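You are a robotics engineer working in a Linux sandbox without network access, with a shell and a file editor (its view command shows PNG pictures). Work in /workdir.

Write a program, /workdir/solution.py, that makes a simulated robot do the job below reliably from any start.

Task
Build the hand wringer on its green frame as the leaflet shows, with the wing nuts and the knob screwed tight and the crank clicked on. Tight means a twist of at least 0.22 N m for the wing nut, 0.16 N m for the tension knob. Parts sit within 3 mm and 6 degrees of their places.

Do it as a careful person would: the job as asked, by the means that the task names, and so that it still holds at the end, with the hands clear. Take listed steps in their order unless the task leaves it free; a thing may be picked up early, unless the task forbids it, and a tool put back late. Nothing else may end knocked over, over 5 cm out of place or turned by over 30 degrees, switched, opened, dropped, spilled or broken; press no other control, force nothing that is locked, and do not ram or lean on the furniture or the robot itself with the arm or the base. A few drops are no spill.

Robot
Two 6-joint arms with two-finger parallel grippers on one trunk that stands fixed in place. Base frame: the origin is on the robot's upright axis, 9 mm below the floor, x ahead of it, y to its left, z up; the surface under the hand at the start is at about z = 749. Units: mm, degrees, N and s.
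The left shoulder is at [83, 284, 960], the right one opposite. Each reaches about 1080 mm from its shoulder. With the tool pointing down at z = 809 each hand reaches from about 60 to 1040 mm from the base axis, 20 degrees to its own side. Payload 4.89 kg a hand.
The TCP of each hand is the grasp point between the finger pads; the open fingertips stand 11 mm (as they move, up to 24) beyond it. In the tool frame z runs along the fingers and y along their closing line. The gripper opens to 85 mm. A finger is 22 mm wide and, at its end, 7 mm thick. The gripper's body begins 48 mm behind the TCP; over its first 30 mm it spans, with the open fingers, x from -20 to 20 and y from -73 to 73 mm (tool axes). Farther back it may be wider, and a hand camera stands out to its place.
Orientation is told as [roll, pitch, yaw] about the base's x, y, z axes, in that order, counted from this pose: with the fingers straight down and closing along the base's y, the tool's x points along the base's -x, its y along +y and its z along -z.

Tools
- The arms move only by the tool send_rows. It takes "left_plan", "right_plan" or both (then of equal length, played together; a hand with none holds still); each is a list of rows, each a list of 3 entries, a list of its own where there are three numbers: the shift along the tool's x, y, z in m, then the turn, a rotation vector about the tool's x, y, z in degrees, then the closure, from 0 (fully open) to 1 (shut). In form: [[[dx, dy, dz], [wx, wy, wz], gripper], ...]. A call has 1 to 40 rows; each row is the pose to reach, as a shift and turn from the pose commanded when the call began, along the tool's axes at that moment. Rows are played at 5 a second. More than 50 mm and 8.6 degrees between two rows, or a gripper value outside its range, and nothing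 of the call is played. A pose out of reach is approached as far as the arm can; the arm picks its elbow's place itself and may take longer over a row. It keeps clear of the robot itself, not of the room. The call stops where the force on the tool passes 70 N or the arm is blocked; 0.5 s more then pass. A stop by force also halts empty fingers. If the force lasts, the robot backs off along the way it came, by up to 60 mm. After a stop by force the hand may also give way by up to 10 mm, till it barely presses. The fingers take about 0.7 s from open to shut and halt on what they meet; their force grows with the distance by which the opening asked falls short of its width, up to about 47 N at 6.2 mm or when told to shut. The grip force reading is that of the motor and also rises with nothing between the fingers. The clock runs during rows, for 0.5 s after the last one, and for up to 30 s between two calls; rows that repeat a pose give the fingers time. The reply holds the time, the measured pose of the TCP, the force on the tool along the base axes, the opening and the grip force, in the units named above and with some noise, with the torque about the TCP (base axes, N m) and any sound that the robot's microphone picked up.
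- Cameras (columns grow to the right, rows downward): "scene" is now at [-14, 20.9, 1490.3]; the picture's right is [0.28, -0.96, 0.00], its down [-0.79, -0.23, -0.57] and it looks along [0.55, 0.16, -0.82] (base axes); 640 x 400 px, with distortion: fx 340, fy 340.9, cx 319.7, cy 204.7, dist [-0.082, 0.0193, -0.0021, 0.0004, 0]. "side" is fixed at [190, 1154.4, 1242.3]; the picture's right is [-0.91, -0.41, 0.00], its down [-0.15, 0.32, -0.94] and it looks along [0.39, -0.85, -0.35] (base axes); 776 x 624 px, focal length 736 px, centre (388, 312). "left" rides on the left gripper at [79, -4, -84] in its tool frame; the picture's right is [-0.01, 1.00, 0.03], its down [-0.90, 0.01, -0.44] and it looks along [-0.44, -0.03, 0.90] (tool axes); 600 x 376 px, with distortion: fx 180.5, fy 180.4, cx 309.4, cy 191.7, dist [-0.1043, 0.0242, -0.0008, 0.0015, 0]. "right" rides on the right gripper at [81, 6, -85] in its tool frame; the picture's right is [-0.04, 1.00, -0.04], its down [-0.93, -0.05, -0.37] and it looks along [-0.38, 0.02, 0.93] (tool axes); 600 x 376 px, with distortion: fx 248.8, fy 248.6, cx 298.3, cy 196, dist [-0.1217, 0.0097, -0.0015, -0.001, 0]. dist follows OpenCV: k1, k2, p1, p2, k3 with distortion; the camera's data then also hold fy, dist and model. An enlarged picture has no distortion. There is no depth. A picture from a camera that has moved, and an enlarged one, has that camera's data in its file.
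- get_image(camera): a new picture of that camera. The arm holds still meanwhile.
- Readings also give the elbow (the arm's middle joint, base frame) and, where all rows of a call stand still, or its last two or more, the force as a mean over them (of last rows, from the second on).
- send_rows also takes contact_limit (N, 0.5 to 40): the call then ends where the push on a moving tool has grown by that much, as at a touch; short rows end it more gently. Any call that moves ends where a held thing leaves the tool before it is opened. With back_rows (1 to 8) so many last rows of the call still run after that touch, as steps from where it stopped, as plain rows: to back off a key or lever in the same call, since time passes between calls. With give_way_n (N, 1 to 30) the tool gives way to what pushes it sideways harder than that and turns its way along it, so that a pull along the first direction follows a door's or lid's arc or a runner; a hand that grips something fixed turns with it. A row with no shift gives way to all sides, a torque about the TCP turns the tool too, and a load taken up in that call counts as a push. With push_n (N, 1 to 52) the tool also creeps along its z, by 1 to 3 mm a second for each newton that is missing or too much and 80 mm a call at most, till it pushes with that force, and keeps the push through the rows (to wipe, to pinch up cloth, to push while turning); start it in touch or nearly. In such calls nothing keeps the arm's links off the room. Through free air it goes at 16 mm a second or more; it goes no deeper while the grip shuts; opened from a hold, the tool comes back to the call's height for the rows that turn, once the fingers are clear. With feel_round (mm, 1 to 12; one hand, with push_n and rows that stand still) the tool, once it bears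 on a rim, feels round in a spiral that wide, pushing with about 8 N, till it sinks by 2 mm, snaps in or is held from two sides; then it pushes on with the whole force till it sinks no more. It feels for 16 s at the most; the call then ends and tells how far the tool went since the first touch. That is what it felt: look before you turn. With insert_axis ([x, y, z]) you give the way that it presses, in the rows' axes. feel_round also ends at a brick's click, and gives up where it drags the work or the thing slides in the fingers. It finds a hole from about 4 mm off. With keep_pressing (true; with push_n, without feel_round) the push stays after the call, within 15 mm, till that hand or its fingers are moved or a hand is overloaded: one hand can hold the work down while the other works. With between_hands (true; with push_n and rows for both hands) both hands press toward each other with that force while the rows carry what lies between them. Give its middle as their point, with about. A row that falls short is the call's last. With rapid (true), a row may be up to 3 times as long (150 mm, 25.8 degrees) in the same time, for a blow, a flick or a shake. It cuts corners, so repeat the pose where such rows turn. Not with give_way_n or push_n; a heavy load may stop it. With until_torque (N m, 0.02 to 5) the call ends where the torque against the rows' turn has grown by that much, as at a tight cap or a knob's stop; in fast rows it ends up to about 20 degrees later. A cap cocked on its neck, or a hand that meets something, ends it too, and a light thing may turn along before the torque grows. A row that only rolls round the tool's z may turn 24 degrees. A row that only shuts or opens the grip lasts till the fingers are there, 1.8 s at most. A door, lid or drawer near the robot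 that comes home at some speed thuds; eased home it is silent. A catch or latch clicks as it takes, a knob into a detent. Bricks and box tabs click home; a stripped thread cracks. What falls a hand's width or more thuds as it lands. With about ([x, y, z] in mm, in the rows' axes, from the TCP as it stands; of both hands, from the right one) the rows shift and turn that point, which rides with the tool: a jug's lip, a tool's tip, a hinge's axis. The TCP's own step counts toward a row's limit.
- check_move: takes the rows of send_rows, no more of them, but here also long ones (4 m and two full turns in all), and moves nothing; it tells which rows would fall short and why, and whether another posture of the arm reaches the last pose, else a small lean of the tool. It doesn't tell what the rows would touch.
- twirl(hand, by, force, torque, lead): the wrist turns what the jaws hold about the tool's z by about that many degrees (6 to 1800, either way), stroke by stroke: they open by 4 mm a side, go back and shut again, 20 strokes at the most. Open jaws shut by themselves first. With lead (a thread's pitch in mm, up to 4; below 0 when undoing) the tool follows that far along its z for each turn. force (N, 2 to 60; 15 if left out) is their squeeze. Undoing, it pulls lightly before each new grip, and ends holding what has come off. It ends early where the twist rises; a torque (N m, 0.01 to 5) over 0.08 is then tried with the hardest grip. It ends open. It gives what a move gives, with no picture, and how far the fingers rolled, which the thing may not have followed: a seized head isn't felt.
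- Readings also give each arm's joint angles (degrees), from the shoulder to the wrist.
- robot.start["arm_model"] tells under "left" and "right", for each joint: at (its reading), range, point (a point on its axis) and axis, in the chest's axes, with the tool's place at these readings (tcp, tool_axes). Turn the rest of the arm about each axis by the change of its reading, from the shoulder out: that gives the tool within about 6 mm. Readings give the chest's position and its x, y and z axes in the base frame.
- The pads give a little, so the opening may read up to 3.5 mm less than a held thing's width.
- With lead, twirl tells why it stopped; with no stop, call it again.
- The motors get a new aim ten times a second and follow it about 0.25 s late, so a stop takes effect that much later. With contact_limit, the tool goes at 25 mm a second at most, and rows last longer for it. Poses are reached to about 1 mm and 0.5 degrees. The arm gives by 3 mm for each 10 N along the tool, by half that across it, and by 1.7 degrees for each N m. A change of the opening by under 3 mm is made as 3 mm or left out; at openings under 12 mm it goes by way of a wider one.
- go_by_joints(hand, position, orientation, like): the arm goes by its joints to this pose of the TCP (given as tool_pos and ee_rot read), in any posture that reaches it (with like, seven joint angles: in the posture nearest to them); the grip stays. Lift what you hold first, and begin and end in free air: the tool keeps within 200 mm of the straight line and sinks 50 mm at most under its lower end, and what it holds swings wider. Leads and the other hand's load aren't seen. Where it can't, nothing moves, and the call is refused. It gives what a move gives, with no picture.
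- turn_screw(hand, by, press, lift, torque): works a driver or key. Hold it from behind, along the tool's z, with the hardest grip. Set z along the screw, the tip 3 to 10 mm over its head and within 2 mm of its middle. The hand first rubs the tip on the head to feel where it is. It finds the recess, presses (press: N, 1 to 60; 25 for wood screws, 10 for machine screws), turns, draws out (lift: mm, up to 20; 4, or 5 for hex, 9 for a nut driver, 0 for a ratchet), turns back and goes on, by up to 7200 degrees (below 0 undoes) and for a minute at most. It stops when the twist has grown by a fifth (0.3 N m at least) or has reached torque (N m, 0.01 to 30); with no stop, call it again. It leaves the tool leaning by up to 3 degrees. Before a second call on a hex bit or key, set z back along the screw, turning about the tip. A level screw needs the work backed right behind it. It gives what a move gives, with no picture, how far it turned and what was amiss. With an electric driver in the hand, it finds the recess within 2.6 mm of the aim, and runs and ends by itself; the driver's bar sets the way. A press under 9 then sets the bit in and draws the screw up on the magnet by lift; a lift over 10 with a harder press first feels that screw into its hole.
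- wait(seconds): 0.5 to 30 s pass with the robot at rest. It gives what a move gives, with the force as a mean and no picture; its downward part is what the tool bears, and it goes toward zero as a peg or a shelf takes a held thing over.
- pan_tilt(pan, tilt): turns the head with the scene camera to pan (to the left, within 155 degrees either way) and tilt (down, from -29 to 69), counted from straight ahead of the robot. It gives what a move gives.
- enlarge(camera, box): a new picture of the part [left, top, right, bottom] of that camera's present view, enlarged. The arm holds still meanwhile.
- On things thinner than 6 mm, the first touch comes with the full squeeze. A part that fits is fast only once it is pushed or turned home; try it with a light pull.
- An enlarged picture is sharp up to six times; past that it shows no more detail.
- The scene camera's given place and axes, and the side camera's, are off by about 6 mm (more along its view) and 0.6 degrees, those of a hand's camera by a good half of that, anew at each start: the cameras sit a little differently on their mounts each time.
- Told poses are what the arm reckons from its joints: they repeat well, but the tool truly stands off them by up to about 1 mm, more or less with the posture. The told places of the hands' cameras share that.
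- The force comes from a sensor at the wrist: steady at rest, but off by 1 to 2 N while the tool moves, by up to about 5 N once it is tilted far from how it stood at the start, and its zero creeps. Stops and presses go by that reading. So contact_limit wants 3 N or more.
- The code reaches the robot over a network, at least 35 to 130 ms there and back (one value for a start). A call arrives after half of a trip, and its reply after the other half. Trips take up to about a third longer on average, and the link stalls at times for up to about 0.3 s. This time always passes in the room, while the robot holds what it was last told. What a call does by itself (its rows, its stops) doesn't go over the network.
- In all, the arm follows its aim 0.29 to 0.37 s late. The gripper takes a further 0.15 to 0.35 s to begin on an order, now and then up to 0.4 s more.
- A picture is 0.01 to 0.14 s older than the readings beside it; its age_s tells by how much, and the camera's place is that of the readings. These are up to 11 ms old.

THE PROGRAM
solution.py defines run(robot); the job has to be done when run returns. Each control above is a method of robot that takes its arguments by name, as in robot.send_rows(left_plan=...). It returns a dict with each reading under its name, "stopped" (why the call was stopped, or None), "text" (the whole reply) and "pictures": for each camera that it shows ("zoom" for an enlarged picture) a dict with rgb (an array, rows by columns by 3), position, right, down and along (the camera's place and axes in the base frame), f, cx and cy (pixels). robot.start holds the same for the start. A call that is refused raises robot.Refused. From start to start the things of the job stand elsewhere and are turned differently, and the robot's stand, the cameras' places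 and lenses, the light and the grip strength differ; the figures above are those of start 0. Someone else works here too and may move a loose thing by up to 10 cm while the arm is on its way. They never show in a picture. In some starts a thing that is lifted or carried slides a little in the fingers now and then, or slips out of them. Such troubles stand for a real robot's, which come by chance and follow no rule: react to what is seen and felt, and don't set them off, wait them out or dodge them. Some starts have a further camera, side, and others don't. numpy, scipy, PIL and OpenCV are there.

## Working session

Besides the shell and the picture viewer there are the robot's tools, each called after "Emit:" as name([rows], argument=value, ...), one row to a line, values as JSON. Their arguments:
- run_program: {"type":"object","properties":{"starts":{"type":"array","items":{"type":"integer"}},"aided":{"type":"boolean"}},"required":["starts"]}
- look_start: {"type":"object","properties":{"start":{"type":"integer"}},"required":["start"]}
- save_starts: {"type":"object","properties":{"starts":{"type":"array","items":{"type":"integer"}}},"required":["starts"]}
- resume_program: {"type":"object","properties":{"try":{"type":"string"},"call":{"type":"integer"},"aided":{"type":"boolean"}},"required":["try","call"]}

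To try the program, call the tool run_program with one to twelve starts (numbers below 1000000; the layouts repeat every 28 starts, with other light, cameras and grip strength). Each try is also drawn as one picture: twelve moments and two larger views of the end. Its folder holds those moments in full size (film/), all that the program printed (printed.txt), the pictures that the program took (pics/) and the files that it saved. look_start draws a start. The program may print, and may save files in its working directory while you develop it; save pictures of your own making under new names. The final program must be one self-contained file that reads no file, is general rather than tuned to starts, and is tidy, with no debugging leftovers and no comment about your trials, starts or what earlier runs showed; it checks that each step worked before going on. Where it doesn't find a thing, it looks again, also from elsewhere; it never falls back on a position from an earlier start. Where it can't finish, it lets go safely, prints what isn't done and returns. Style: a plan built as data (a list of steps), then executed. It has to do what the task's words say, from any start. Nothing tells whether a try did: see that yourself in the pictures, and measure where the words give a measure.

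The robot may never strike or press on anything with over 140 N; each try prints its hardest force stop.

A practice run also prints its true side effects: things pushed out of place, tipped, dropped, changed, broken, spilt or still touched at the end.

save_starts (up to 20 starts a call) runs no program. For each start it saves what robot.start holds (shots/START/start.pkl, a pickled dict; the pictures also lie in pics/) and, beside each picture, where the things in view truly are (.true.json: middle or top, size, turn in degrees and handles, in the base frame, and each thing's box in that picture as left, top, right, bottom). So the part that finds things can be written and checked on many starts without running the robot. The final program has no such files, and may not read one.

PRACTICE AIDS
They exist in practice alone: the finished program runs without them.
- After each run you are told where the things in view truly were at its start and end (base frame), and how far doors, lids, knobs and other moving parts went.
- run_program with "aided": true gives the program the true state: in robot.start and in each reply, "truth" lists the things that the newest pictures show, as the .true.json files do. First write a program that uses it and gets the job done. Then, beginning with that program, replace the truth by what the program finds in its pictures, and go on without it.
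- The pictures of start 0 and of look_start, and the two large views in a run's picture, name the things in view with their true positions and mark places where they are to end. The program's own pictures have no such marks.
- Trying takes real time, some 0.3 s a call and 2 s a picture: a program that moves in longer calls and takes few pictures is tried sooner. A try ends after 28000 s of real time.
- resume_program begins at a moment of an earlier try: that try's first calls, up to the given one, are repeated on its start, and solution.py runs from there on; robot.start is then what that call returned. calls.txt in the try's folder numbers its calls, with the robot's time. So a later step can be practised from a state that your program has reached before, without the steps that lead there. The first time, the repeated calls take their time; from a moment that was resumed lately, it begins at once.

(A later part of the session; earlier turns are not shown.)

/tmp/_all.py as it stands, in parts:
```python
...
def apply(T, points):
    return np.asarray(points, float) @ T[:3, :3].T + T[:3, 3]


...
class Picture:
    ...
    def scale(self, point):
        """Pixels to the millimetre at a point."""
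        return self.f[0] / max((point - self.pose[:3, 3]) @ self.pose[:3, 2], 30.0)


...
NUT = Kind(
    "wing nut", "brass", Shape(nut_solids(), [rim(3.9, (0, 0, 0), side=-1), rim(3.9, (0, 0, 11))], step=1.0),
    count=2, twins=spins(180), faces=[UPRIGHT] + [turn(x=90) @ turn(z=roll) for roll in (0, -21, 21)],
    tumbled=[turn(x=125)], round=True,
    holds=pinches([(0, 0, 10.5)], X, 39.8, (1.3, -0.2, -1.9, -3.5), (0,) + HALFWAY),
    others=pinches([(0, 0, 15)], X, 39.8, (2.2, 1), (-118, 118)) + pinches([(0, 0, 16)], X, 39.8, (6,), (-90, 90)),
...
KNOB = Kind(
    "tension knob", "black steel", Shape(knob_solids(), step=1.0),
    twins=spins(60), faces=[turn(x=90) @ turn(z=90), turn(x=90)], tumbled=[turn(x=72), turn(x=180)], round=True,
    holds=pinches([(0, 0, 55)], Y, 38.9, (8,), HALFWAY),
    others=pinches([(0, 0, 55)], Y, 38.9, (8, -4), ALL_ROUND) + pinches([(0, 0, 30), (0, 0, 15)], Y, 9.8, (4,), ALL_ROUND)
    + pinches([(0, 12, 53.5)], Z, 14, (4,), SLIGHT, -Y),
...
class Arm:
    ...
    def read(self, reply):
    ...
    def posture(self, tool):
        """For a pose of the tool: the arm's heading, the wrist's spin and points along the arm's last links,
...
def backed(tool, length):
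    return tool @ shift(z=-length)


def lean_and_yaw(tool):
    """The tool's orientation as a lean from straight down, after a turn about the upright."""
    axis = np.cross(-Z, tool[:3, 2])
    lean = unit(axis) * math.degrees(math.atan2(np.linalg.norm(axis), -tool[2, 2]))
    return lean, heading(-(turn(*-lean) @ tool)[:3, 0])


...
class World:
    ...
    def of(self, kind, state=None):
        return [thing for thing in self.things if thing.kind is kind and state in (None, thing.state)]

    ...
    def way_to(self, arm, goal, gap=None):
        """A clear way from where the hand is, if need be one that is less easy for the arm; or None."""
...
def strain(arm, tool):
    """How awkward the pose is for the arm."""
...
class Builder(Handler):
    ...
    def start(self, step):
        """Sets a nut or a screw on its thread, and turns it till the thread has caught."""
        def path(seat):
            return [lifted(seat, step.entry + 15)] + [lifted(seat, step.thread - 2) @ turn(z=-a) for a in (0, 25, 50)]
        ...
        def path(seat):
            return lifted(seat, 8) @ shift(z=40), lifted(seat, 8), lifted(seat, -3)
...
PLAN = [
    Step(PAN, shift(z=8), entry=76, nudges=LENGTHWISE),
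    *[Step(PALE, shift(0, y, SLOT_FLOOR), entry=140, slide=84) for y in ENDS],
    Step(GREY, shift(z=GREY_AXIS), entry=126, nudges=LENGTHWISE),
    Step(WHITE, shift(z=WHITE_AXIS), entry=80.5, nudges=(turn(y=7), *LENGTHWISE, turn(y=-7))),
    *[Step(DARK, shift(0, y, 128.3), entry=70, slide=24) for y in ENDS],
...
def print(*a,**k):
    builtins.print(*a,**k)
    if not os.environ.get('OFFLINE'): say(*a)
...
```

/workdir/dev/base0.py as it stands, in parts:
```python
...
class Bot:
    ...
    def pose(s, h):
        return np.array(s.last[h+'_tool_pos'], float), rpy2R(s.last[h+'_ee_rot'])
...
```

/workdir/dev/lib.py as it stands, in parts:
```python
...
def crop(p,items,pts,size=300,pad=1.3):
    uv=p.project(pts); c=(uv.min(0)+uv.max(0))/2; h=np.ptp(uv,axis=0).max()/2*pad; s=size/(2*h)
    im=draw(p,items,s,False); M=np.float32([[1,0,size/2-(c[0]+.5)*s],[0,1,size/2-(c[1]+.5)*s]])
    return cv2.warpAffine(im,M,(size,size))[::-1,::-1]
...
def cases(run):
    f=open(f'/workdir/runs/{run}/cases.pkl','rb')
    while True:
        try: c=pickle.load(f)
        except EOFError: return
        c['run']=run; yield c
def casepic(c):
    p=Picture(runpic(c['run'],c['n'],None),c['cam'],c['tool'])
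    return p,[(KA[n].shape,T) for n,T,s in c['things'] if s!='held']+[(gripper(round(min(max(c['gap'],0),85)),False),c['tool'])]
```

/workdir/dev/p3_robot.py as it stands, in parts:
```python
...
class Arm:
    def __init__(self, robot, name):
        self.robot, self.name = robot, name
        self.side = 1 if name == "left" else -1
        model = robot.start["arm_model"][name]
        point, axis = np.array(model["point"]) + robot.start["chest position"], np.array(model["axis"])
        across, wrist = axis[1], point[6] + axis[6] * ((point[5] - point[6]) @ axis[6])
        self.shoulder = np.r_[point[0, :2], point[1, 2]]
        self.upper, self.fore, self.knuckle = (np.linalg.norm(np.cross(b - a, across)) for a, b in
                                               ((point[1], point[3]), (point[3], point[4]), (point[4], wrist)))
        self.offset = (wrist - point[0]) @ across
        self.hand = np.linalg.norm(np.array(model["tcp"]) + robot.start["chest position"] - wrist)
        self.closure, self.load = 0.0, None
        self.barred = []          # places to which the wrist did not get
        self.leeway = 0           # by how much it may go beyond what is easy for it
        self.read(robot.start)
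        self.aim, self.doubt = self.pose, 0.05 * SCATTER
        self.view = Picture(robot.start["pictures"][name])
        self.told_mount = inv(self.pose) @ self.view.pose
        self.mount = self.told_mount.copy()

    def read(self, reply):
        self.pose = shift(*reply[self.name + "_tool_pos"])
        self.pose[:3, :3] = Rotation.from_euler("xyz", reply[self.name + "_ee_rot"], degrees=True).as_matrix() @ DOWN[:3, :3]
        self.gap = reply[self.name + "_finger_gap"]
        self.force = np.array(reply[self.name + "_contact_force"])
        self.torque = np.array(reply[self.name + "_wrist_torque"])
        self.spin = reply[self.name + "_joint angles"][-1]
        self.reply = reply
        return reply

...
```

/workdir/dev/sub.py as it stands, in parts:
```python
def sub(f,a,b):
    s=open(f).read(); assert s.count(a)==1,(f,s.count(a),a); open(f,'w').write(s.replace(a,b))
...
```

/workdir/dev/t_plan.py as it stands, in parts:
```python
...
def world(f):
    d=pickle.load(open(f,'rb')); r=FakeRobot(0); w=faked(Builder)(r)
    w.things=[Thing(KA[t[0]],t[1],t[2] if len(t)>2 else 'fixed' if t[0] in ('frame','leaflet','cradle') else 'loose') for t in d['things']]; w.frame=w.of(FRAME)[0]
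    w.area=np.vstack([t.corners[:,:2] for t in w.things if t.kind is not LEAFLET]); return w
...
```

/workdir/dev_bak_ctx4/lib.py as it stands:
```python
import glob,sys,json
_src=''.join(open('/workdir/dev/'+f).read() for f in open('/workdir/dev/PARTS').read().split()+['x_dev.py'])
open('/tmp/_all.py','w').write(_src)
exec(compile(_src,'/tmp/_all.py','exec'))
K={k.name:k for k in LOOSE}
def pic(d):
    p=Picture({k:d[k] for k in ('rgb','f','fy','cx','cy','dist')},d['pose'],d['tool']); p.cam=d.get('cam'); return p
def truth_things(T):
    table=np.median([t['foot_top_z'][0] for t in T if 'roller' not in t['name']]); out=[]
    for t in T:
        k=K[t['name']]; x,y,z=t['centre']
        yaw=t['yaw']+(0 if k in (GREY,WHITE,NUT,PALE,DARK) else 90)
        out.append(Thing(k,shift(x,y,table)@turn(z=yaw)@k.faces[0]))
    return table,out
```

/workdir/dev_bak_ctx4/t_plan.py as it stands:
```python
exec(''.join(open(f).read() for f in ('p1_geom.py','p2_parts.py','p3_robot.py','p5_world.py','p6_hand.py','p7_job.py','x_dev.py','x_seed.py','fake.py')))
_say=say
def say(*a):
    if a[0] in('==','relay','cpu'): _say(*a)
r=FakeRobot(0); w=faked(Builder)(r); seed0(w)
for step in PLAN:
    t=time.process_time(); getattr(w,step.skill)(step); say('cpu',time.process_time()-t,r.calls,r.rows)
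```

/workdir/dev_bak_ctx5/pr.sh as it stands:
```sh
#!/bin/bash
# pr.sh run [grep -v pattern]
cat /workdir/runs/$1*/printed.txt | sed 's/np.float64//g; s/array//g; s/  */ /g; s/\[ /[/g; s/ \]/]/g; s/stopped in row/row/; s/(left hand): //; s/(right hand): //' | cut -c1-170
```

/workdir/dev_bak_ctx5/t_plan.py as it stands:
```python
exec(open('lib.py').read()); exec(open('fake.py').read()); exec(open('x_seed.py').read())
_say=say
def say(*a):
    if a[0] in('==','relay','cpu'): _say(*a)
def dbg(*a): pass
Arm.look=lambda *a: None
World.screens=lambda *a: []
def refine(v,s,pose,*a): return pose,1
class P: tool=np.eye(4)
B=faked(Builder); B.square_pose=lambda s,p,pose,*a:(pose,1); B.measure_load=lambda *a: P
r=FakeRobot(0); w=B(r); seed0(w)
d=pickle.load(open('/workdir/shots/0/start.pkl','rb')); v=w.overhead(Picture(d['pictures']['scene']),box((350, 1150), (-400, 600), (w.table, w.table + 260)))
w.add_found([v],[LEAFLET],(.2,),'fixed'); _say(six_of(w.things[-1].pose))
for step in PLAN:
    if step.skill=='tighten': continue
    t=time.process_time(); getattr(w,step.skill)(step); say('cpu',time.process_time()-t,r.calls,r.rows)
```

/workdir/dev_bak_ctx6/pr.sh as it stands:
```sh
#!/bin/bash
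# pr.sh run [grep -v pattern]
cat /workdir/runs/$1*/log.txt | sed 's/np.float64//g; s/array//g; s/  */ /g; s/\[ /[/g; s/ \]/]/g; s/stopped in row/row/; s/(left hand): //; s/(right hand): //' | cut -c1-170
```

```bash
cd /workdir/dev; cp -r /workdir/dev /workdir/dev_bak_ctx7 2>/dev/null; cat pr.sh; tail -14 ../runs/031_start204/log.txt | cut -c1-260; tail -12 ../runs/031_start204/calls.txt | cut -c1-330
```

```text
#!/bin/bash
cat /workdir/runs/$1*/log.txt | grep -v "MISS\|^lef" | sed 's/np.float64//g; s/array//g; s/  */ /g; s/\[ /[/g; s/ \]/]/g; s/stopped in row/row/; s/(left hand): //; s/(right hand): //' | cut -c1-170
 more [-0.72  0.3   0.04] F [-0.2 -0.2 -0.5] T 0.37 gap 40.0 2.2
 seen 0.98 [-0.4  -0.27  0.74 -0.01 -0.03 86.73] TRUE[ 1.   0.9 -0.1]
DONE wing nut 349 777.1 842 69
 locate wing nut left 0.98 [-1.17 -0.25  0.67 -0.02  1.03  1.16]
 grip False 40.0 39.8 [ 0.47 -0.68 -1.15  0.23 -0.1   0.05] [-0.2  0.3  1.4]
 locate wing nut left 0.96 [ 0.79 -0.1  -0.71  0.03  0.5   0.61]
== wing nut left 3.53 (array([-52.89,   3.37,   0.  ]), 86.35811980199352)
 in hand [0.77, 0.76, 0.77, 0.77, 0.77, 0.77] 0.95 [-0.4  -0.25  0.41 -0.06 -0.14  0.31  0.  ] TRUE[0.5 0.8 1. ]
 guide 0.72 [-0.5  -0.41  0.01 -0.    0.   -0.02]
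 feed True [ 0.79 -0.35  7.51 -0.23 -0.31  0.38] [0.3 3.1 1.7] [-0.17  0.01  0.12] None
 turned [  0.1   -0.33   7.94  -0.03  -0.   -49.42] [2.5 2.7 4.2] [-0.55 -0.03  0.57]
 let go 52.9 [-0.6  4.1 -0.6] None
 seen 0.98 [  0.11  -0.17   7.12  -0.02  -0.02 130.62] TRUE[1.  0.7 1.5]
 turn 0 [0.44 0.32 6.94] F [-0.7  2.8 -0.9] T 0.04 gap 40.0 110.2
361 805.5 s send_rows
362 807.2 s send_rows
363 809.0 s send_rows
364 814.6 s send_rows
365 815.7 s send_rows
366 821.5 s send_rows
367 821.7 s enlarge
368 823.4 s send_rows
369 825.4 s send_rows
370 827.5 s send_rows
371 830.2 s send_rows
372 831.6 s send_rows
```

```bash
cd /workdir/dev; cat fake.py t_plan.py; cat /tmp/d1.py; cat sub.py lib.py
```

```text
# offline stand-in: perfect motion, no pictures; used to test planning only
class FakeRobot:
    Refused=type('Refused',(Exception,),{})
    def __init__(s,n):
        s.start=pickle.load(open(f'/workdir/shots/{n}/start.pkl','rb')); s.state=dict(s.start); s.rows=0; s.calls=0; s.w=None; s._n=0
        s.T={}
        for a in ('left','right'):
            T=shift(*s.start[a+'_tool_pos']); T[:3,:3]=Rotation.from_euler('xyz',s.start[a+'_ee_rot'],degrees=True).as_matrix()@DOWN[:3,:3]; s.T[a]=T
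    def send_rows(s,left_plan=None,right_plan=None,**k):
        s.calls+=1
        for a,rows in (('left',left_plan),('right',right_plan)):
            if not rows: continue
            assert len(rows)<=40
            P=[np.eye(4)]+[motion(np.r_[np.array(r[0])*1000,r[1]]) for r in rows]
            for A,B in zip(P,P[1:]):
                d,an=apart(A,B); d6=six_of(inv(A)@B)
                assert d<=50.01 and (an<=8.6 or (d<.5 and an<=24 and np.linalg.norm(d6[3:5])<.3)),(d,an)
            s.rows+=len(rows); s.T[a]=s.T[a]@P[-1]
            s.state[a+'_tool_pos']=list(s.T[a][:3,3]); s.state[a+'_ee_rot']=list(Rotation.from_matrix((s.T[a]@inv(DOWN))[:3,:3]).as_euler('xyz',degrees=True))
            s.state[a+'_finger_gap']=max(85*(1-rows[-1][2]),getattr(s,'width',0))
        s.state['stopped']='touch' if k.get('contact_limit') and getattr(s,'touch',0) else None
        return dict(s.state)
    def wait(s,**k): return dict(s.state)
def faked(cls):
    class F(cls):
        def locate(s,arm,thing,*a): return True
        def pick(s,arm,thing,grasp): s.robot.width=grasp.width; super().pick(arm,thing,grasp)
        def measure_load(s,arm,also=()): return type('P',(),{'tool':np.eye(4)})
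        def sight(s,arm,points): return s.frame.pose
        def sits(s,arm,thing,seat): thing.pose=seat; return True
        def stands(s,*a): return True
        def let_go(s,*a): s.robot.width=0; super().let_go(*a)
        def set_down(s,arm,rest):
            t=arm.load.thing; super().set_down(arm,rest)
            if any(np.allclose(rest[2,:3],f[2,:3]) for f in t.kind.toppling): t.pose=shift(*rest[:2,3],s.table)@turn(z=heading(rest[:3,1])-90)@t.kind.faces[0]
        def find_again(s,*a): return False
        def press_on(s,step,thing):
            seat = s.frame.pose @ step.seat
            s.prod(thing, apply(seat, [(0, -31, 0)]), seat[:3, 1] * [1, 1, 0])
    return F
# offline planning test: python3 t_plan.py sweep.pkl...
exec(open('/workdir/dev/lib.py').read()); exec(open('/workdir/dev/fake.py').read())
_say=say; LOG=[]
def say(*a):
    if a[0]=='==': LOG.append('%s:%s%.0f'%(a[1].split()[0][:5],a[2][0],a[3])+('@%d'%a[5] if len(a)>5 and a[5] else '')+('/%d'%a[4] if 'board' in a[1] else ''))
    if a[0]=='relay': LOG.append('(R%s%s)'%(a[2][0],'' if a[7][2]>.99 else a[7].round(1)))
def dbg(*a): pass
Arm.look=lambda *a: None
World.screens=lambda *a: []
def refine(v,s,pose,*a): return pose,1
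KA={k.name:k for k in globals().values() if isinstance(k,Kind)}
def world(f):
    d=pickle.load(open(f,'rb')); r=FakeRobot(0); w=faked(Builder)(r)
    w.things=[Thing(KA[t[0]],t[1],t[2] if len(t)>2 else 'fixed' if t[0] in ('frame','leaflet','cradle') else 'loose') for t in d['things']]; w.frame=w.of(FRAME)[0]
    w.area=np.vstack([t.corners[:,:2] for t in w.things if t.kind is not LEAFLET]); return w
if __name__=='__main__':
  for f in sys.argv[1:]:
    w=world(f); LOG.clear(); t0=time.process_time()
    for step in PLAN:
        t=time.process_time()
        try:
            getattr(w,step.put)(step)
            if step.secure and step.secure!='tighten': getattr(w,step.secure)(step,[t for t in w.of(step.kind,'fitted') if w.is_at(t,step)][0])
        except (Trouble,ValueError,IndexError) as e:
            LOG.append('FAIL[%s: %s]'%(step.kind.name,e))
            for a in w.arms: a.load=None
        t=time.process_time()-t
        if t>8: LOG.append('cpu%d'%t)
    _say(f.split('/')[-2],[k.name for k in w.missing()],' '.join(LOG),'|',round(time.process_time()-t0),w.robot.rows)
import sys,traceback; sys.argv=['x']
exec(open('t_plan.py').read().replace("__name__=='__main__'","False"))
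w=world('../runs/031_start208/state_5.pkl')
w.start(PLAN[14]); print(LOG)
a=w.arms[0]
t=w.of(KNOB)[0]; t.pose=[p for n,p,s in pickle.load(open('../runs/031_start208/state_4.pkl','rb'))['things'] if n==KNOB.name][0]
tools=[T for T in (t.pose@tw@KNOB.wrench.pose for tw in KNOB.twins) if strain(a,T)<math.inf]; T=backed(max(tools,key=lambda T:a.posture(T)[1]),45)
way=w.way_to(a,T,52); print(len(way))
for T in way[::3]: print(T[:3,3].round(),np.round(lean_and_yaw(T)[0]),round(lean_and_yaw(T)[1]),np.round(a.posture(T)[:2]))
def sub(f,a,b):
    s=open(f).read(); assert s.count(a)==1,(f,s.count(a),a); open(f,'w').write(s.replace(a,b))
def cut(f,a,b,new):
    """replace from a up to (not including) b; b None = to the end"""
    s=open(f).read(); assert s.count(a)==1,(f,s.count(a),a); i=s.index(a); j=len(s) if b is None else s.index(b,i+1); open(f,'w').write(s[:i]+new+s[j:])
import glob,sys,json,os
os.environ["OFFLINE"]="1"
_src=''.join(open('/workdir/dev/'+f).read() for f in open('/workdir/dev/PARTS').read().split()+['x_dev.py'])
open('/tmp/_all.py','w').write(_src)
exec(compile(_src,'/tmp/_all.py','exec'))
K={k.name:k for k in LOOSE}
def pic(d):
    p=Picture({k:d[k] for k in ('rgb','f','fy','cx','cy','dist')},d['pose'],d['tool']); p.cam=d.get('cam'); return p
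def truth_things(T):
    table=np.median([t['foot_top_z'][0] for t in T if 'roller' not in t['name']]); out=[]
    for t in T:
        k=K[t['name']]; x,y,z=t['centre']
        yaw=t['yaw']+(0 if k in (GREY,WHITE,NUT,PALE,DARK) else 90)
        out.append(Thing(k,shift(x,y,table)@turn(z=yaw)@k.faces[k is NUT]))
    return table,out
def runpic(run,n,mounts):
    '''picture n of a run, with calibrated camera; mounts = [(mount,told_mount)]*2'''
    R=glob.glob(f'/workdir/runs/{run}')[0]; k=[int(l.split()[0]) for l in open(R+'/calls.txt') if l.split()[-1] in('enlarge','get_image')].index(n)
    f=[q for q in sorted(glob.glob(R+'/pics/*.png'),key=lambda q:int(q.split('/')[-1].split('_')[0])) if '/000_' not in q][k]; d=json.load(open(f[:-3]+'json')); d['rgb']=np.array(Image.open(f).convert('RGB'))
    return d
def calpic(run,n,state,hand=None):
    '''picture n of a run with its calibrated camera'''
    st=pickle.load(open(state,'rb')); d=runpic(run,n,None)
    m,tm=st['arms'][hand or 0][:2]; tool=camera_pose(d)@inv(tm)
    return Picture(d,tool@m,tool)
def crop(p,items,pts,size=300,pad=1.3):
    uv=p.project(pts); c=(uv.min(0)+uv.max(0))/2; h=np.ptp(uv,axis=0).max()/2*pad; s=size/(2*h)
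    im=draw(p,items,s,False); M=np.float32([[1,0,size/2-(c[0]+.5)*s],[0,1,size/2-(c[1]+.5)*s]])
    return cv2.warpAffine(im,M,(size,size))[::-1,::-1]
KA={k.name:k for k in list(globals().values()) if isinstance(k,Kind)}
def cases(run):
    f=open(f'/workdir/runs/{run}/cases.pkl','rb')
    while True:
        try: c=pickle.load(f)
        except EOFError: return
        c['run']=run; yield c
def casepic(c):
    p=Picture(runpic(c['run'],c['n'],None),c['cam'],c['tool'])
    return p,[(KA[n].shape,T) for n,T,s in c['things'] if s!='held']+[(gripper(round(min(max(c['gap'],0),85)),False),c['tool'])]
```

```bash
cd /workdir/runs/031_start204; tail -12 printed.txt | cut -c1-200; ls | grep -v "^d[0-9]" | tr '\n' ' '; grep -n "turn\| more" log.txt | cut -c1-150; for s in 200 208 201; do echo $s; grep  " turn\| more" ../031_start$s/log.txt | cut -c1-130; done
```

```text
    while steps and (builder.perform(steps[0]) or skipped(builder, steps[0])):
                     ~~~~~~~~~~~~~~~^^^^^^^^^^
  File "solution.py", line 2093, in perform
    getattr(self, step.secure)(step, thing)
    ~~~~~~~~~~~~~~~~~~~~~~~~~~^^^^^^^^^^^^^
  File "solution.py", line 1964, in tighten
    arm.roll(-period * ((168 - arm.spin) // period))
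    ~~~~~~~~^^^^^^^^^^^^^^^^^^^^^^^^^^^^^^^^^^^^^^^^
  File "solution.py", line 790, in roll
    for turns in np.array_split(np.full(count, angle / count), math.ceil(count / 40)):
                                               ~~~~~~^~~~~~~
ZeroDivisionError: float division by zero
calls.txt cases.pkl film film.png log.txt pics printed.txt solution.py state_10.pkl state_11.pkl state_12.pkl state_13.pkl state_14.pkl state_15.pkl state_16.pkl state_17.pkl state_18.pkl state_6.pkl state_7.pkl state_8.pkl state_9.pkl state_cal.pkl sweep.pkl 167: turned [ -1.03  -1.15   7.06  -0.12   0.17 -55.7 ] [ 7.1 -2.6  0.9] [ 0.01 -0.01  0.09]
170: turn 0 [-0.36 -0.14  7.14] F [ 1.6 -1.4  1.8] T 0.04 gap 40.0 -135.1
174: turn 11 [-0.82  0.15  0.24] F [-0.4  1.6 -0.2] T -0.07 gap 40.0 13.4
175: more [-0.82  0.16  0.24] F [ 0.5 -0.5 -1.1] T -0.01 gap 40.0 11.7
176: more [-0.82  0.16  0.24] F [ 0.   0.1 -1.2] T -0.02 gap 40.0 9.8
177: more [-0.83  0.27  0.14] F [-0.5  0.  -0.4] T 0.16 gap 40.0 7.9
178: more [-0.83  0.28  0.14] F [ 0.   0.3 -0.6] T 0.15 gap 40.0 6.0
179: more [-0.72  0.29  0.14] F [ 0.5  0.4 -0.9] T 0.26 gap 40.0 4.1
180: more [-0.72  0.3   0.04] F [-0.2 -0.2 -0.5] T 0.37 gap 40.0 2.2
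190: turned [  0.1   -0.33   7.94  -0.03  -0.   -49.42] [2.5 2.7 4.2] [-0.55 -0.03  0.57]
193: turn 0 [0.44 0.32 6.94] F [-0.7  2.8 -0.9] T 0.04 gap 40.0 110.2
200
 turned [ -0.66  -0.87   8.13   0.05   0.21 -48.64] [ 9.   3.6 -0.7] [-0.14  0.08 -0.25]
 turn 0 [-0.24  0.15  6.59] F [4.1 0.7 0.2] T 0.03 gap 40.0 -135.4
 turn 11 [-0.45 -0.13  0.89] F [ 0.8 -0.1  0.5] T -0.14 gap 40.0 39.8
 more [-0.48 -0.08  0.79] F [-0.7  0.8  0.6] T 0.14 gap 40.0 38.2
 more [-0.49 -0.08  0.79] F [-0.7  0.5  1.9] T 0.25 gap 40.0 36.4
 more [-0.49 -0.08  0.69] F [1.3 0.  0.5] T 0.23 gap 40.0 34.6
 more [-0.49 -0.07  0.59] F [0.5 0.2 0.1] T 0.25 gap 40.0 32.4
 more [-0.49 -0.07  0.59] F [0.5 0.2 0.2] T 0.37 gap 40.0 30.8
 turned [  0.16  -0.68   6.76  -0.2   -0.12 -50.5 ] [-2.3  1.5  9.7] [-0.11  0.01  0.08]
 turn 0 [-0.07  0.06  6.79] F [-3.1  0.3  1.5] T 0.03 gap 40.0 -135.2
 turn 11 [-0.4   0.08  0.59] F [-0.2  0.5  1.5] T -0.12 gap 40.0 -105.5
 more [-0.44  0.11  0.49] F [-0.1  0.5  1.4] T 0.14 gap 40.0 -106.5
 more [-0.48  0.07  0.39] F [-0.2  0.7  1.8] T 0.18 gap 40.0 -108.4
 more [-0.48  0.07  0.29] F [0.9 0.  1. ] T 0.15 gap 40.0 -110.4
 more [-0.48 -0.13  0.09] F [-0.1  0.4  0.4] T 0.18 gap 40.0 -112.5
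 more [-0.48 -0.12 -0.01] F [-0.9  0.8  1.6] T 0.27 gap 40.0 -114.2
 more [-0.49 -0.12 -0.01] F [-1.2  0.5  0.7] T 0.26 gap 40.0 -116.3
 more [-0.49 -0.12 -0.01] F [ 0.7 -0.3  0.4] T 0.08 gap 40.0 -118.5
 more [-0.49 -0.12 -0.01] F [-1.   0.6  0.8] T 0.36 gap 40.0 -120.2
 turned [ -0.61   0.23   7.73  -0.05   0.33 -54.17] [0.4 4.1 1.4] [-0.02  0.1   0.06]
 turn 0 [-0.61 -0.2   4.87] F [ 1.6 -2.5  0.5] T 0.03 gap 38.9 -135.2
 turn 4 [-0.16 -0.58  1.87] F [ 1.2 -0.5  1. ] T -0.17 gap 38.9 -17.6
 more [-0.16 -0.58  1.87] F [ 0.6 -0.3  0.6] T 0.18 gap 38.9 -18.5
 more [-0.17 -0.58  1.87] F [0.4 0.  0.7] T 0.21 gap 38.9 -20.5
 more [-0.18 -0.58  1.87] F [0.1 0.1 0.6] T 0.24 gap 38.9 -22.5
 more [-0.19 -0.58  1.87] F [0.  0.  0.2] T 0.26 gap 38.9 -24.4
208
 turned [ -0.55  -0.94   7.88  -0.4    0.14 -49.6 ] [6.  4.2 3.6] [-0.11  0.12  0.1 ]
 turn 0 [-0.33 -0.38  5.94] F [ 0.7 -0.1  0.4] T 0.03 gap 40.0 -134.7
 turn 11 [-0.93 -0.35 -0.46] F [ 1.4 -0.6  0.7] T -0.19 gap 40.0 26.6
 more [-0.93 -0.35 -0.46] F [ 1.9 -0.3 -0.1] T 0.12 gap 40.0 25.6
 more [-0.91 -0.4  -0.46] F [ 1.4 -1.  -0.2] T 0.13 gap 40.0 23.7
 more [-0.81 -0.29 -0.56] F [ 0.7 -0.6 -0.2] T 0.3 gap 40.0 21.9
 more [-0.82 -0.28 -0.56] F [-0.8 -0.1  0.7] T 0.34 gap 40.0 19.8
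 more [-0.82 -0.28 -0.56] F [ 1.2 -1.5 -0.1] T 0.34 gap 40.0 17.9
 more [-0.83 -0.18 -0.56] F [ 0.7 -1.1  0.6] T 0.35 gap 40.0 15.7
 turned [ -0.46  -1.52   5.34  -0.25   0.22 -49.64] [8.5 1.  7.9] [ 0.12 -0.01  0.03]
 turn 0 [0.65 0.44 6.84] F [1.4 2.7 1.5] T 0.05 gap 40.0 -135.2
 turn 11 [ 0.27  0.18 -0.06] F [-0.9 -0.5  1.3] T -0.08 gap 40.0 26.7
 more [ 0.26  0.23 -0.16] F [0.  0.2 0.3] T 0.09 gap 40.0 25.1
 more [ 0.26  0.23 -0.16] F [-0.8  0.8  1.8] T 0.14 gap 40.0 23.1
 more [ 0.26  0.13 -0.16] F [-0.8  0.6  1.4] T 0.16 gap 40.0 21.2
 more [ 0.15  0.22 -0.16] F [ 1.1 -2.   0.1] T 0.07 gap 40.0 19.2
 more [ 0.16  0.11 -0.16] F [ 0.5 -0.8  0.5] T 0.06 gap 40.0 17.4
 more [ 0.16  0.11 -0.16] F [ 0.6 -1.6  0.6] T 0.11 gap 40.0 15.4
 more [ 0.15  0.11 -0.16] F [ 0.6 -1.5  0.1] T 0.23 gap 40.0 13.5
 more [ 0.15  0.16 -0.16] F [ 0.4 -0.5  1.1] T 0.31 gap 40.0 11.7
 more [ 0.21  0.16 -0.16] F [ 0.5 -1.2  0.7] T 0.27 gap 40.0 9.5
 more [ 0.21  0.16 -0.16] F [ 0.6 -1.   0.6] T 0.36 gap 40.0 7.8
 turned [  -0.87    2.      6.36    0.09    0.87 -111.29] [2.2 1.1 4.3] [ 0.04 -0.02 -0.09]
201
 turned [ -0.56  -0.59   8.19  -0.06   0.04 -48.98] [-2.7  3.9  0. ] [ 0.48  0.52 -0.15]
 turn 0 [-0.98  0.56  7.94] F [0.3 0.1 0.3] T 0.02 gap 40.0 -135.2
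 turn 11 [-0.37  0.91  2.14] F [0.5 0.  0.8] T -0.13 gap 40.0 35.5
 more [-0.27  0.92  2.04] F [-0.7  1.   1.2] T 0.17 gap 40.0 34.2
 more [-0.31  0.96  2.04] F [0.3 0.1 0.8] T 0.2 gap 40.0 32.2
 more [-0.31  0.96  2.04] F [0.1 0.1 1.5] T 0.26 gap 40.0 30.4
 more [-0.31  0.96  2.04] F [ 1.3 -0.2  0.4] T 0.23 gap 40.0 28.7
 more [-0.21  0.97  1.94] F [ 1.3 -0.5  0.2] T 0.28 gap 40.0 26.5
 more [-0.23  1.02  1.94] F [0.9 0.9 0.4] T 0.35 gap 40.0 24.9
 turned [  0.65   0.3    7.34   0.27  -0.26 -50.17] [ 4.1 -1.4  2.1] [-0.07 -0.09  0.04]
 turn 0 [-0.81  0.84  8.54] F [-0.3 -2.6  0.6] T 0.03 gap 40.0 -135.1
 turn 11 [-0.12  1.25  1.24] F [ 1.3 -0.2 -0.1] T -0.13 gap 40.0 31.7
 more [-0.11  1.19  1.24] F [ 1.6 -0.8 -0.4] T 0.03 gap 40.0 30.8
 more [-0.11  1.2   1.24] F [0.4 1.2 0.1] T 0.06 gap 40.0 28.8
 more [-0.11  1.2   1.24] F [0.  1.8 1.3] T 0.17 gap 40.0 26.8
 more [-0.11  1.2   1.14] F [ 0.9 -0.8 -0.5] T 0.04 gap 40.0 24.9
 more [-0.11  1.2   1.14] F [0.2 1.3 0.9] T 0.25 gap 40.0 22.9
 more [-0.21  1.2   1.14] F [ 0.8 -0.3 -0.4] T 0.07 gap 40.0 21.0
 more [-0.21  1.2   1.14] F [ 1.  -0.2 -0.3] T 0.2 gap 40.0 18.8
 more [-0.21  1.2   1.14] F [0.7 0.7 0.4] T 0.34 gap 40.0 17.1
 more [-0.21  1.26  1.14] F [0.6 1.3 0. ] T 0.35 gap 40.0 15.0
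```

```bash
cd /workdir/dev; cat ../runs/031_start204/printed.txt | head -5 | cut -c1-200; grep -c "SLIP" ../runs/031_start204/log.txt; grep MISS ../runs/031_start204/log.txt | tail -3 | cut -c1-250; cat > /tmp/d2.py <<'E'
import sys; sys.argv=['x']
exec(open('t_plan.py').read().replace("__name__=='__main__'","False"))
w=world('../runs/031_start204/state_6.pkl')
c=list(cases('031_start204'))[-1]; print(c['n'],c['arm'],c['tool'][:3,3],lean_and_yaw(c['tool']))
a=w.arms[c['arm']=='right']; print(a.posture(c['tool'])[:2])
for tw in NUT.twins:
    T=c['after']@tw@NUT.wrench.pose; print(lean_and_yaw(T)[1],a.posture(T)[:2],strain(a,T))
E
python3 /tmp/d2.py
```

```text
Fitting the coil spring: the coil spring has to be taken in another way.
Traceback (most recent call last):
0
367 right [ 647.07   -8.77 1039.56] (array([-0.14,  0.14,  0.  ]), 37.11081520053275)
(24.24202422871855, 12.868676250215431)
36.97577993773544 (24.19034730505179, 12.785433129898847) 0.2817388012163422
-143.0242200622646 (24.19034730505179, -167.21456687010115) 1.9976180649963677
```

```bash
cd /workdir/dev; cat > /tmp/e1.py <<'E'
from sub import *
sub('p3_robot.py',"""        self.closure, self.load = 0.0, None
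""","""        self.sense = -np.sign(axis[6] @ (np.array(model["tcp"]) + robot.start["chest position"] - wrist))
        self.closure, self.load = 0.0, None
""")
sub('p3_robot.py','''self.spin = reply[self.name + "_joint angles"][-1]''','''self.spin = self.sense * reply[self.name + "_joint angles"][-1]''')
E
PYTHONPATH=. python3 /tmp/e1.py; cat > /tmp/d1.py <<'E'
import sys,traceback; sys.argv=['x']
exec(open('t_plan.py').read().replace("__name__=='__main__'","False"))
w=world('../runs/031_start208/state_5.pkl')
print([(a.sense,a.spin,a.posture(a.pose)[1]) for a in w.arms])
print(w.robot.start['arm_model']['left']['range'],w.robot.start['arm_model']['right']['range'])
w.start(PLAN[14]); print(LOG)
a=w.arms[0]
t=w.of(KNOB)[0]; t.pose=[p for n,p,s in pickle.load(open('../runs/031_start208/state_4.pkl','rb'))['things'] if n==KNOB.name][0]
tools=[T for T in (t.pose@tw@KNOB.wrench.pose for tw in KNOB.twins) if strain(a,T)<math.inf]; T=backed(max(tools,key=lambda T:a.posture(T)[1]),45)
print(a.aim[:3,3],lean_and_yaw(a.aim),a.posture(a.aim) and a.posture(a.aim)[:2])
way=w.way_to(a,T,52); print(len(way))
for T in way[::2]:
    p=a.posture(T); print(T[:3,3].round(),np.round(lean_and_yaw(T)[0]),round(lean_and_yaw(T)[1]),p and np.round(p[:2]))
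E
python3 /tmp/d1.py; grep -A3 "111.29" ../runs/031_start208/log.txt | cut -c1-260; grep -B40 "111.29" ../runs/031_start208/log.txt | grep "==\|in hand\|feed" | sed 's/  */ /g' | cut -c1-170
```

```text
[(np.float64(1.0), np.float64(-9.6), -9.579432432248375), (np.float64(-1.0), np.float64(-8.3), -8.269526583153592)]
[[-170.0, 170.0], [-95.0, 112.0], [0.0, 0.0], [2.0, 164.0], [-66.0, 273.0], [-170.0, 170.0], [-175.0, 175.0]] [[-170.0, 170.0], [-95.0, 112.0], [0.0, 0.0], [2.0, 164.0], [-66.0, 273.0], [-170.0, 170.0], [-175.0, 175.0]]
['tensi:l3']
[ 688.75  213.5  1022.62] (array([24.89, 37.49, -0.  ]), -33.586761013678604) (-12.019264392061494, -15.61564951375217)
32
[ 689.  214. 1049.] [25. 37. -0.] -34 None
[ 645.  221. 1059.] [20. 30. -0.] -27 [-11. -12.]
[ 601.  228. 1069.] [15. 22. -0.] -20 [-10.  -7.]
[ 557.  235. 1079.] [10. 15. -0.] -13 [-9. -3.]
[ 514.  243. 1089.] [ 5.  7. -0.] -7 [-7.  1.]
[ 470.  250. 1099.] [ 0. -0.  0.] 0 [-5.  5.]
[ 491.  248. 1099.] [ 0. -0.  0.] 15 [-5. 20.]
[ 511.  246. 1099.] [ 0. -0.  0.] 31 [-5. 36.]
[ 532.  243. 1099.] [ 0. -0.  0.] 46 [-5. 51.]
[ 552.  241. 1099.] [ 0. -0.  0.] 61 [-5. 66.]
[ 573.  239. 1099.] [ 0. -0.  0.] 76 [-5. 82.]
[ 593.  237. 1099.] [ 0.  0. -0.] 92 [-5. 97.]
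[ 614.  235. 1099.] [ 0.  0. -0.] 107 [ -5. 112.]
[ 634.  232. 1099.] [ 0.  0. -0.] 122 [ -5. 128.]
[ 655.  230. 1099.] [ 0.  0. -0.] 138 [ -5. 143.]
[ 665.  229. 1078.] [ 0.  0. -0.] 145 [ -5. 150.]
 turned [  -0.87    2.      6.36    0.09    0.87 -111.29] [2.2 1.1 4.3] [ 0.04 -0.02 -0.09]
 let go 52.4 [ 0.  -0.9  2.4] None
  MISS 487 [ 38.41 -18.27  68.19 -70.85   7.31 148.44] False [ 0.3 -1.4  1.6] [13.0, 68.0, 0.0, 1.1, 20.7, 107.5, -12.3]
  MISS 488 [-18.22  16.91  41.57 -69.97 -11.54 148.34] True [ 0.5 -1.7  1.8] [12.8, 49.5, 0.0, 39.3, 40.5, 107.5, 3.0]
== tension knob left 3.0 (array([-12.72, 43.17, 0. ]), 16.41323898632139)
 in hand [0.65, 0.69, 0.69, 0.65, 0.69, 0.69] 0.87 [ 0.88 0.12 -0.42 0.17 -8.05 0.3 -0.12] 
 feed True [ -0.25 -0.07 26.09 0.11 -0.08 -61.15] [-0.1 -1.3 2.7] [ 0.2 -0.15 -0.13] None
 in hand [0.65, 0.63, 0.55, 0.64, 0.63, 0.72] 0.9 [ 0.36 -0.05 -0.44 0.18 2.5 0.13 -0.05] 
 feed True [ 0.99 0.56 26.49 -0.12 -0.1 -60.92] [-0.1 -0.7 2.8] [ 0.24 -0.18 -0.13] None
 in hand [0.73, 0.66, 0.66, 0.72, 0.72, 0.73] 0.96 [-0.03 0.01 0.1 -0.06 1.92 -0.02 0.01] 
 feed True [ -0.89 0.04 26.39 0.18 0.11 -60.9 ] [ 0. -1.1 2.5] [ 0.17 -0.12 -0.11] None
 in hand [0.71, 0.71, 0.71, 0.71, 0.72, 0.73] 0.91 [-0.1 -0.05 0.06 -0.12 -0.33 -0.27 0.02] 
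 feed True [ 0.16 1.42 26.27 -0.08 0.13 -60.3 ] [-0.8 -1. 3.2] [ 0.21 -0.17 -0.12] None
 in hand [0.72, 0.71, 0.71, 0.71, 0.71, 0.72] 0.9 [ 0.05 -0.01 -0.04 -0.23 -0.25 -0.14 -0.01] 
 feed True [ 0.25 -1.12 26.13 -0.12 -0.22 -60.86] [-0.6 -1.2 2.7] [ 0.16 -0.15 -0.09] None
 in hand [0.72, 0.72, 0.72, 0.72, 0.72, 0.73] 0.9 [ 0.03 0.01 -0.05 -0.15 -0.04 -0.15 -0.01] 
 feed True [ 2.88 0.65 17.18 0.03 -0.18 -60.9 ] [ 0.6 -1.2 0.4] [ 0.13 -0.14 -0.1 ] None
 in hand [0.72, 0.72, 0.72, 0.72, 0.72, 0.73] 0.92 [ 0.01 -0. -0.01 -0.12 0.08 -0.09 -0. ] 
 feed True [ 0.92 0.77 17.13 -0.36 -0.7 -60.6 ] [ 2.3 -3. 0.2] [ 0.13 -0.3 -0.14] None
 in hand [0.69, 0.69, 0.68, 0.69, 0.7, 0.7] 0.94 [-0.15 0.05 0.52 -0.4 -1.13 0.49 0.04] 
 feed True [ -0.8 1.05 6.72 0.15 0.11 -61.29] [ 3.7 -3.7 0.7] [-0.07 -0.35 -0.08] None
```

```bash
cd /workdir/dev; grep -h MISS ../runs/03[01]*/log.txt | sed 's/  */ /g' | cut -c1-170 | head -20; cat > /tmp/d3.py <<'E'
exec(open('lib.py').read())
ims=[]
for run,n in (('031_start208',4),('031_start200',1),('030_start31',1)):
  for c in [c for c in cases(run) if c['kind']==KNOB.name and c['what']=='held'][-8 if n>1 else -1:][:n] if os.path.exists(f'../runs/{run}/cases.pkl') else []:
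    p,s=casepic(c); print(run,c['n'],p.scale(c['after'][:3,3]))
    ims.append(np.vstack([crop(p,[],apply(c['after'],KNOB.shape.corners),280,1.5),crop(p,[(KNOB.shape,c['after'])],apply(c['after'],KNOB.shape.corners),280,1.5)]))
Image.fromarray(np.hstack(ims)).save('/tmp/a.jpg',quality=92)
E
python3 /tmp/d3.py
```

```text
 MISS 129 [-0.67 3.55 -0.79 -0.1 -0.1 -0.1 ] True [ 0.3 -0.4 -1.1] [19.4, 29.9, 0.0, 94.2, 124.1, 89.9, -49.4] 
 MISS 312 [-2.19 -0.92 -1.65 -0.3 -0.2 0.5 ] True [ 0.1 -0.5 0.3] [-68.1, -12.8, 0.0, 104.8, 92.3, 90.2, -23.6] 
 MISS 327 [ 1.56 0.14 -2.35 0.4 0. 0.2 ] True [ 0.7 0. -1.4] [-68.4, -13.2, 0.0, 105.0, 92.0, 90.3, -23.2] 
 MISS 328 [-0.95 -2.88 1.9 -0.16 0.2 0.08] True [0.3 0.6 1.2] [49.7, 35.9, 0.0, 89.8, 95.8, 113.2, -34.2] 
 MISS 376 [-0.59 -0.32 -4.38 0.32 -0.04 0.13] True [ 3.9 -2.6 8.7] [22.0, 23.1, 0.0, 84.8, 107.5, 89.5, 28.3] 
 MISS 445 [-3.11 -1.13 1.35 0.1 -0.1 0.2 ] True [ 0.1 -0.5 0.8] [-68.3, -12.5, 0.0, 105.0, 92.5, 89.9, -23.4] 
 MISS 460 [ 2.22 0.26 -1.2 0.01 0.25 0.09] True [-4.6 -4.2 -1.6] [41.0, 28.4, 0.0, 91.2, 155.1, 98.4, 12.1] 
 MISS 461 [ 2.31 0.17 -1.15 0.01 0.15 0.09] True [ 1.3 -0.4 -0.4] [41.0, 28.3, 0.0, 91.3, 155.2, 98.4, 12.1] 
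 MISS 462 [-2.31 -0.23 0.41 0. 0.01 0. ] True [ 1.9 -0.8 -0.7] [41.7, 22.7, 0.0, 93.1, 151.2, 98.7, 12.6] 
 MISS 463 [-0.42 1.13 3.95 -0.4 -0.2 0.1 ] True [-0.2 -0.1 -0.2] [-68.6, -13.0, 0.0, 105.7, 92.8, 89.5, -23.5] 
 MISS 470 [ 1.42 -2.03 -0.39 0.17 0.23 0.11] True [-2.6 7.8 2.2] [13.1, 13.4, 0.0, 95.6, 109.0, 90.3, -135.4] 
 MISS 471 [ 1.52 -2.2 -0.49 0.17 0.23 0.41] True [-0.1 -0.8 1.1] [13.1, 13.4, 0.0, 95.7, 109.1, 90.3, -135.7] 
 MISS 472 [ 1.13 1.63 0.27 -0.36 -0.03 -0.28] True [ 0.1 -0.3 0.8] [13.2, 13.6, 0.0, 95.4, 108.8, 90.0, 164.7] 
 MISS 490 [ 5.31 -0.7 -0.54 0.17 0.9 -0.23] True [-1.5 0.5 1.4] [13.1, 13.5, 0.0, 95.9, 108.4, 90.1, -10.6] 
 MISS 500 [-2.05 -0.92 1.55 0. -0.1 0.1 ] True [-0.1 -0.5 0.3] [-68.3, -12.7, 0.0, 105.2, 92.6, 90.0, -23.4] 
 MISS 501 [-2.86 1.07 -3.06 -0.4 -0.4 0.34] True [ 0.3 -0.1 -0.8] [2.5, 5.6, 0.0, 118.0, 124.0, 89.7, 13.3] 
 MISS 522 [ 0.83 -0.34 2.53 -0.15 0.18 0.12] True [-0.3 -0.1 0.1] [18.7, 14.1, 0.0, 133.5, 176.4, 99.4, -77.4] 
 MISS 545 [-0.64 0.49 -1.95 0. -0.3 0.1 ] True [ 1.1 -0.8 -1.8] [-68.5, -13.0, 0.0, 105.0, 92.2, 89.9, -23.3] 
 MISS 552 [ 0.36 -2.41 -0.54 0.18 0.1 0.06] True [ 0.6 -0.9 -0.8] [6.7, 24.7, 0.0, 113.8, 146.8, 40.6, -79.3] 
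 MISS 577 [ 1.34 0.29 -1.67 0.04 0.2 0.1 ] True [-1.2 -7.7 -1.1] [11.8, 33.5, 0.0, 114.4, 162.5, 47.2, -68.7] 
031_start208 449 2.7580786348224464
031_start208 453 3.8429805937308044
031_start208 457 3.8269212498360847
031_start208 461 3.8539807041246243
031_start200 604 1.8570665693969248
030_start31 457 1.9210054382521162
```

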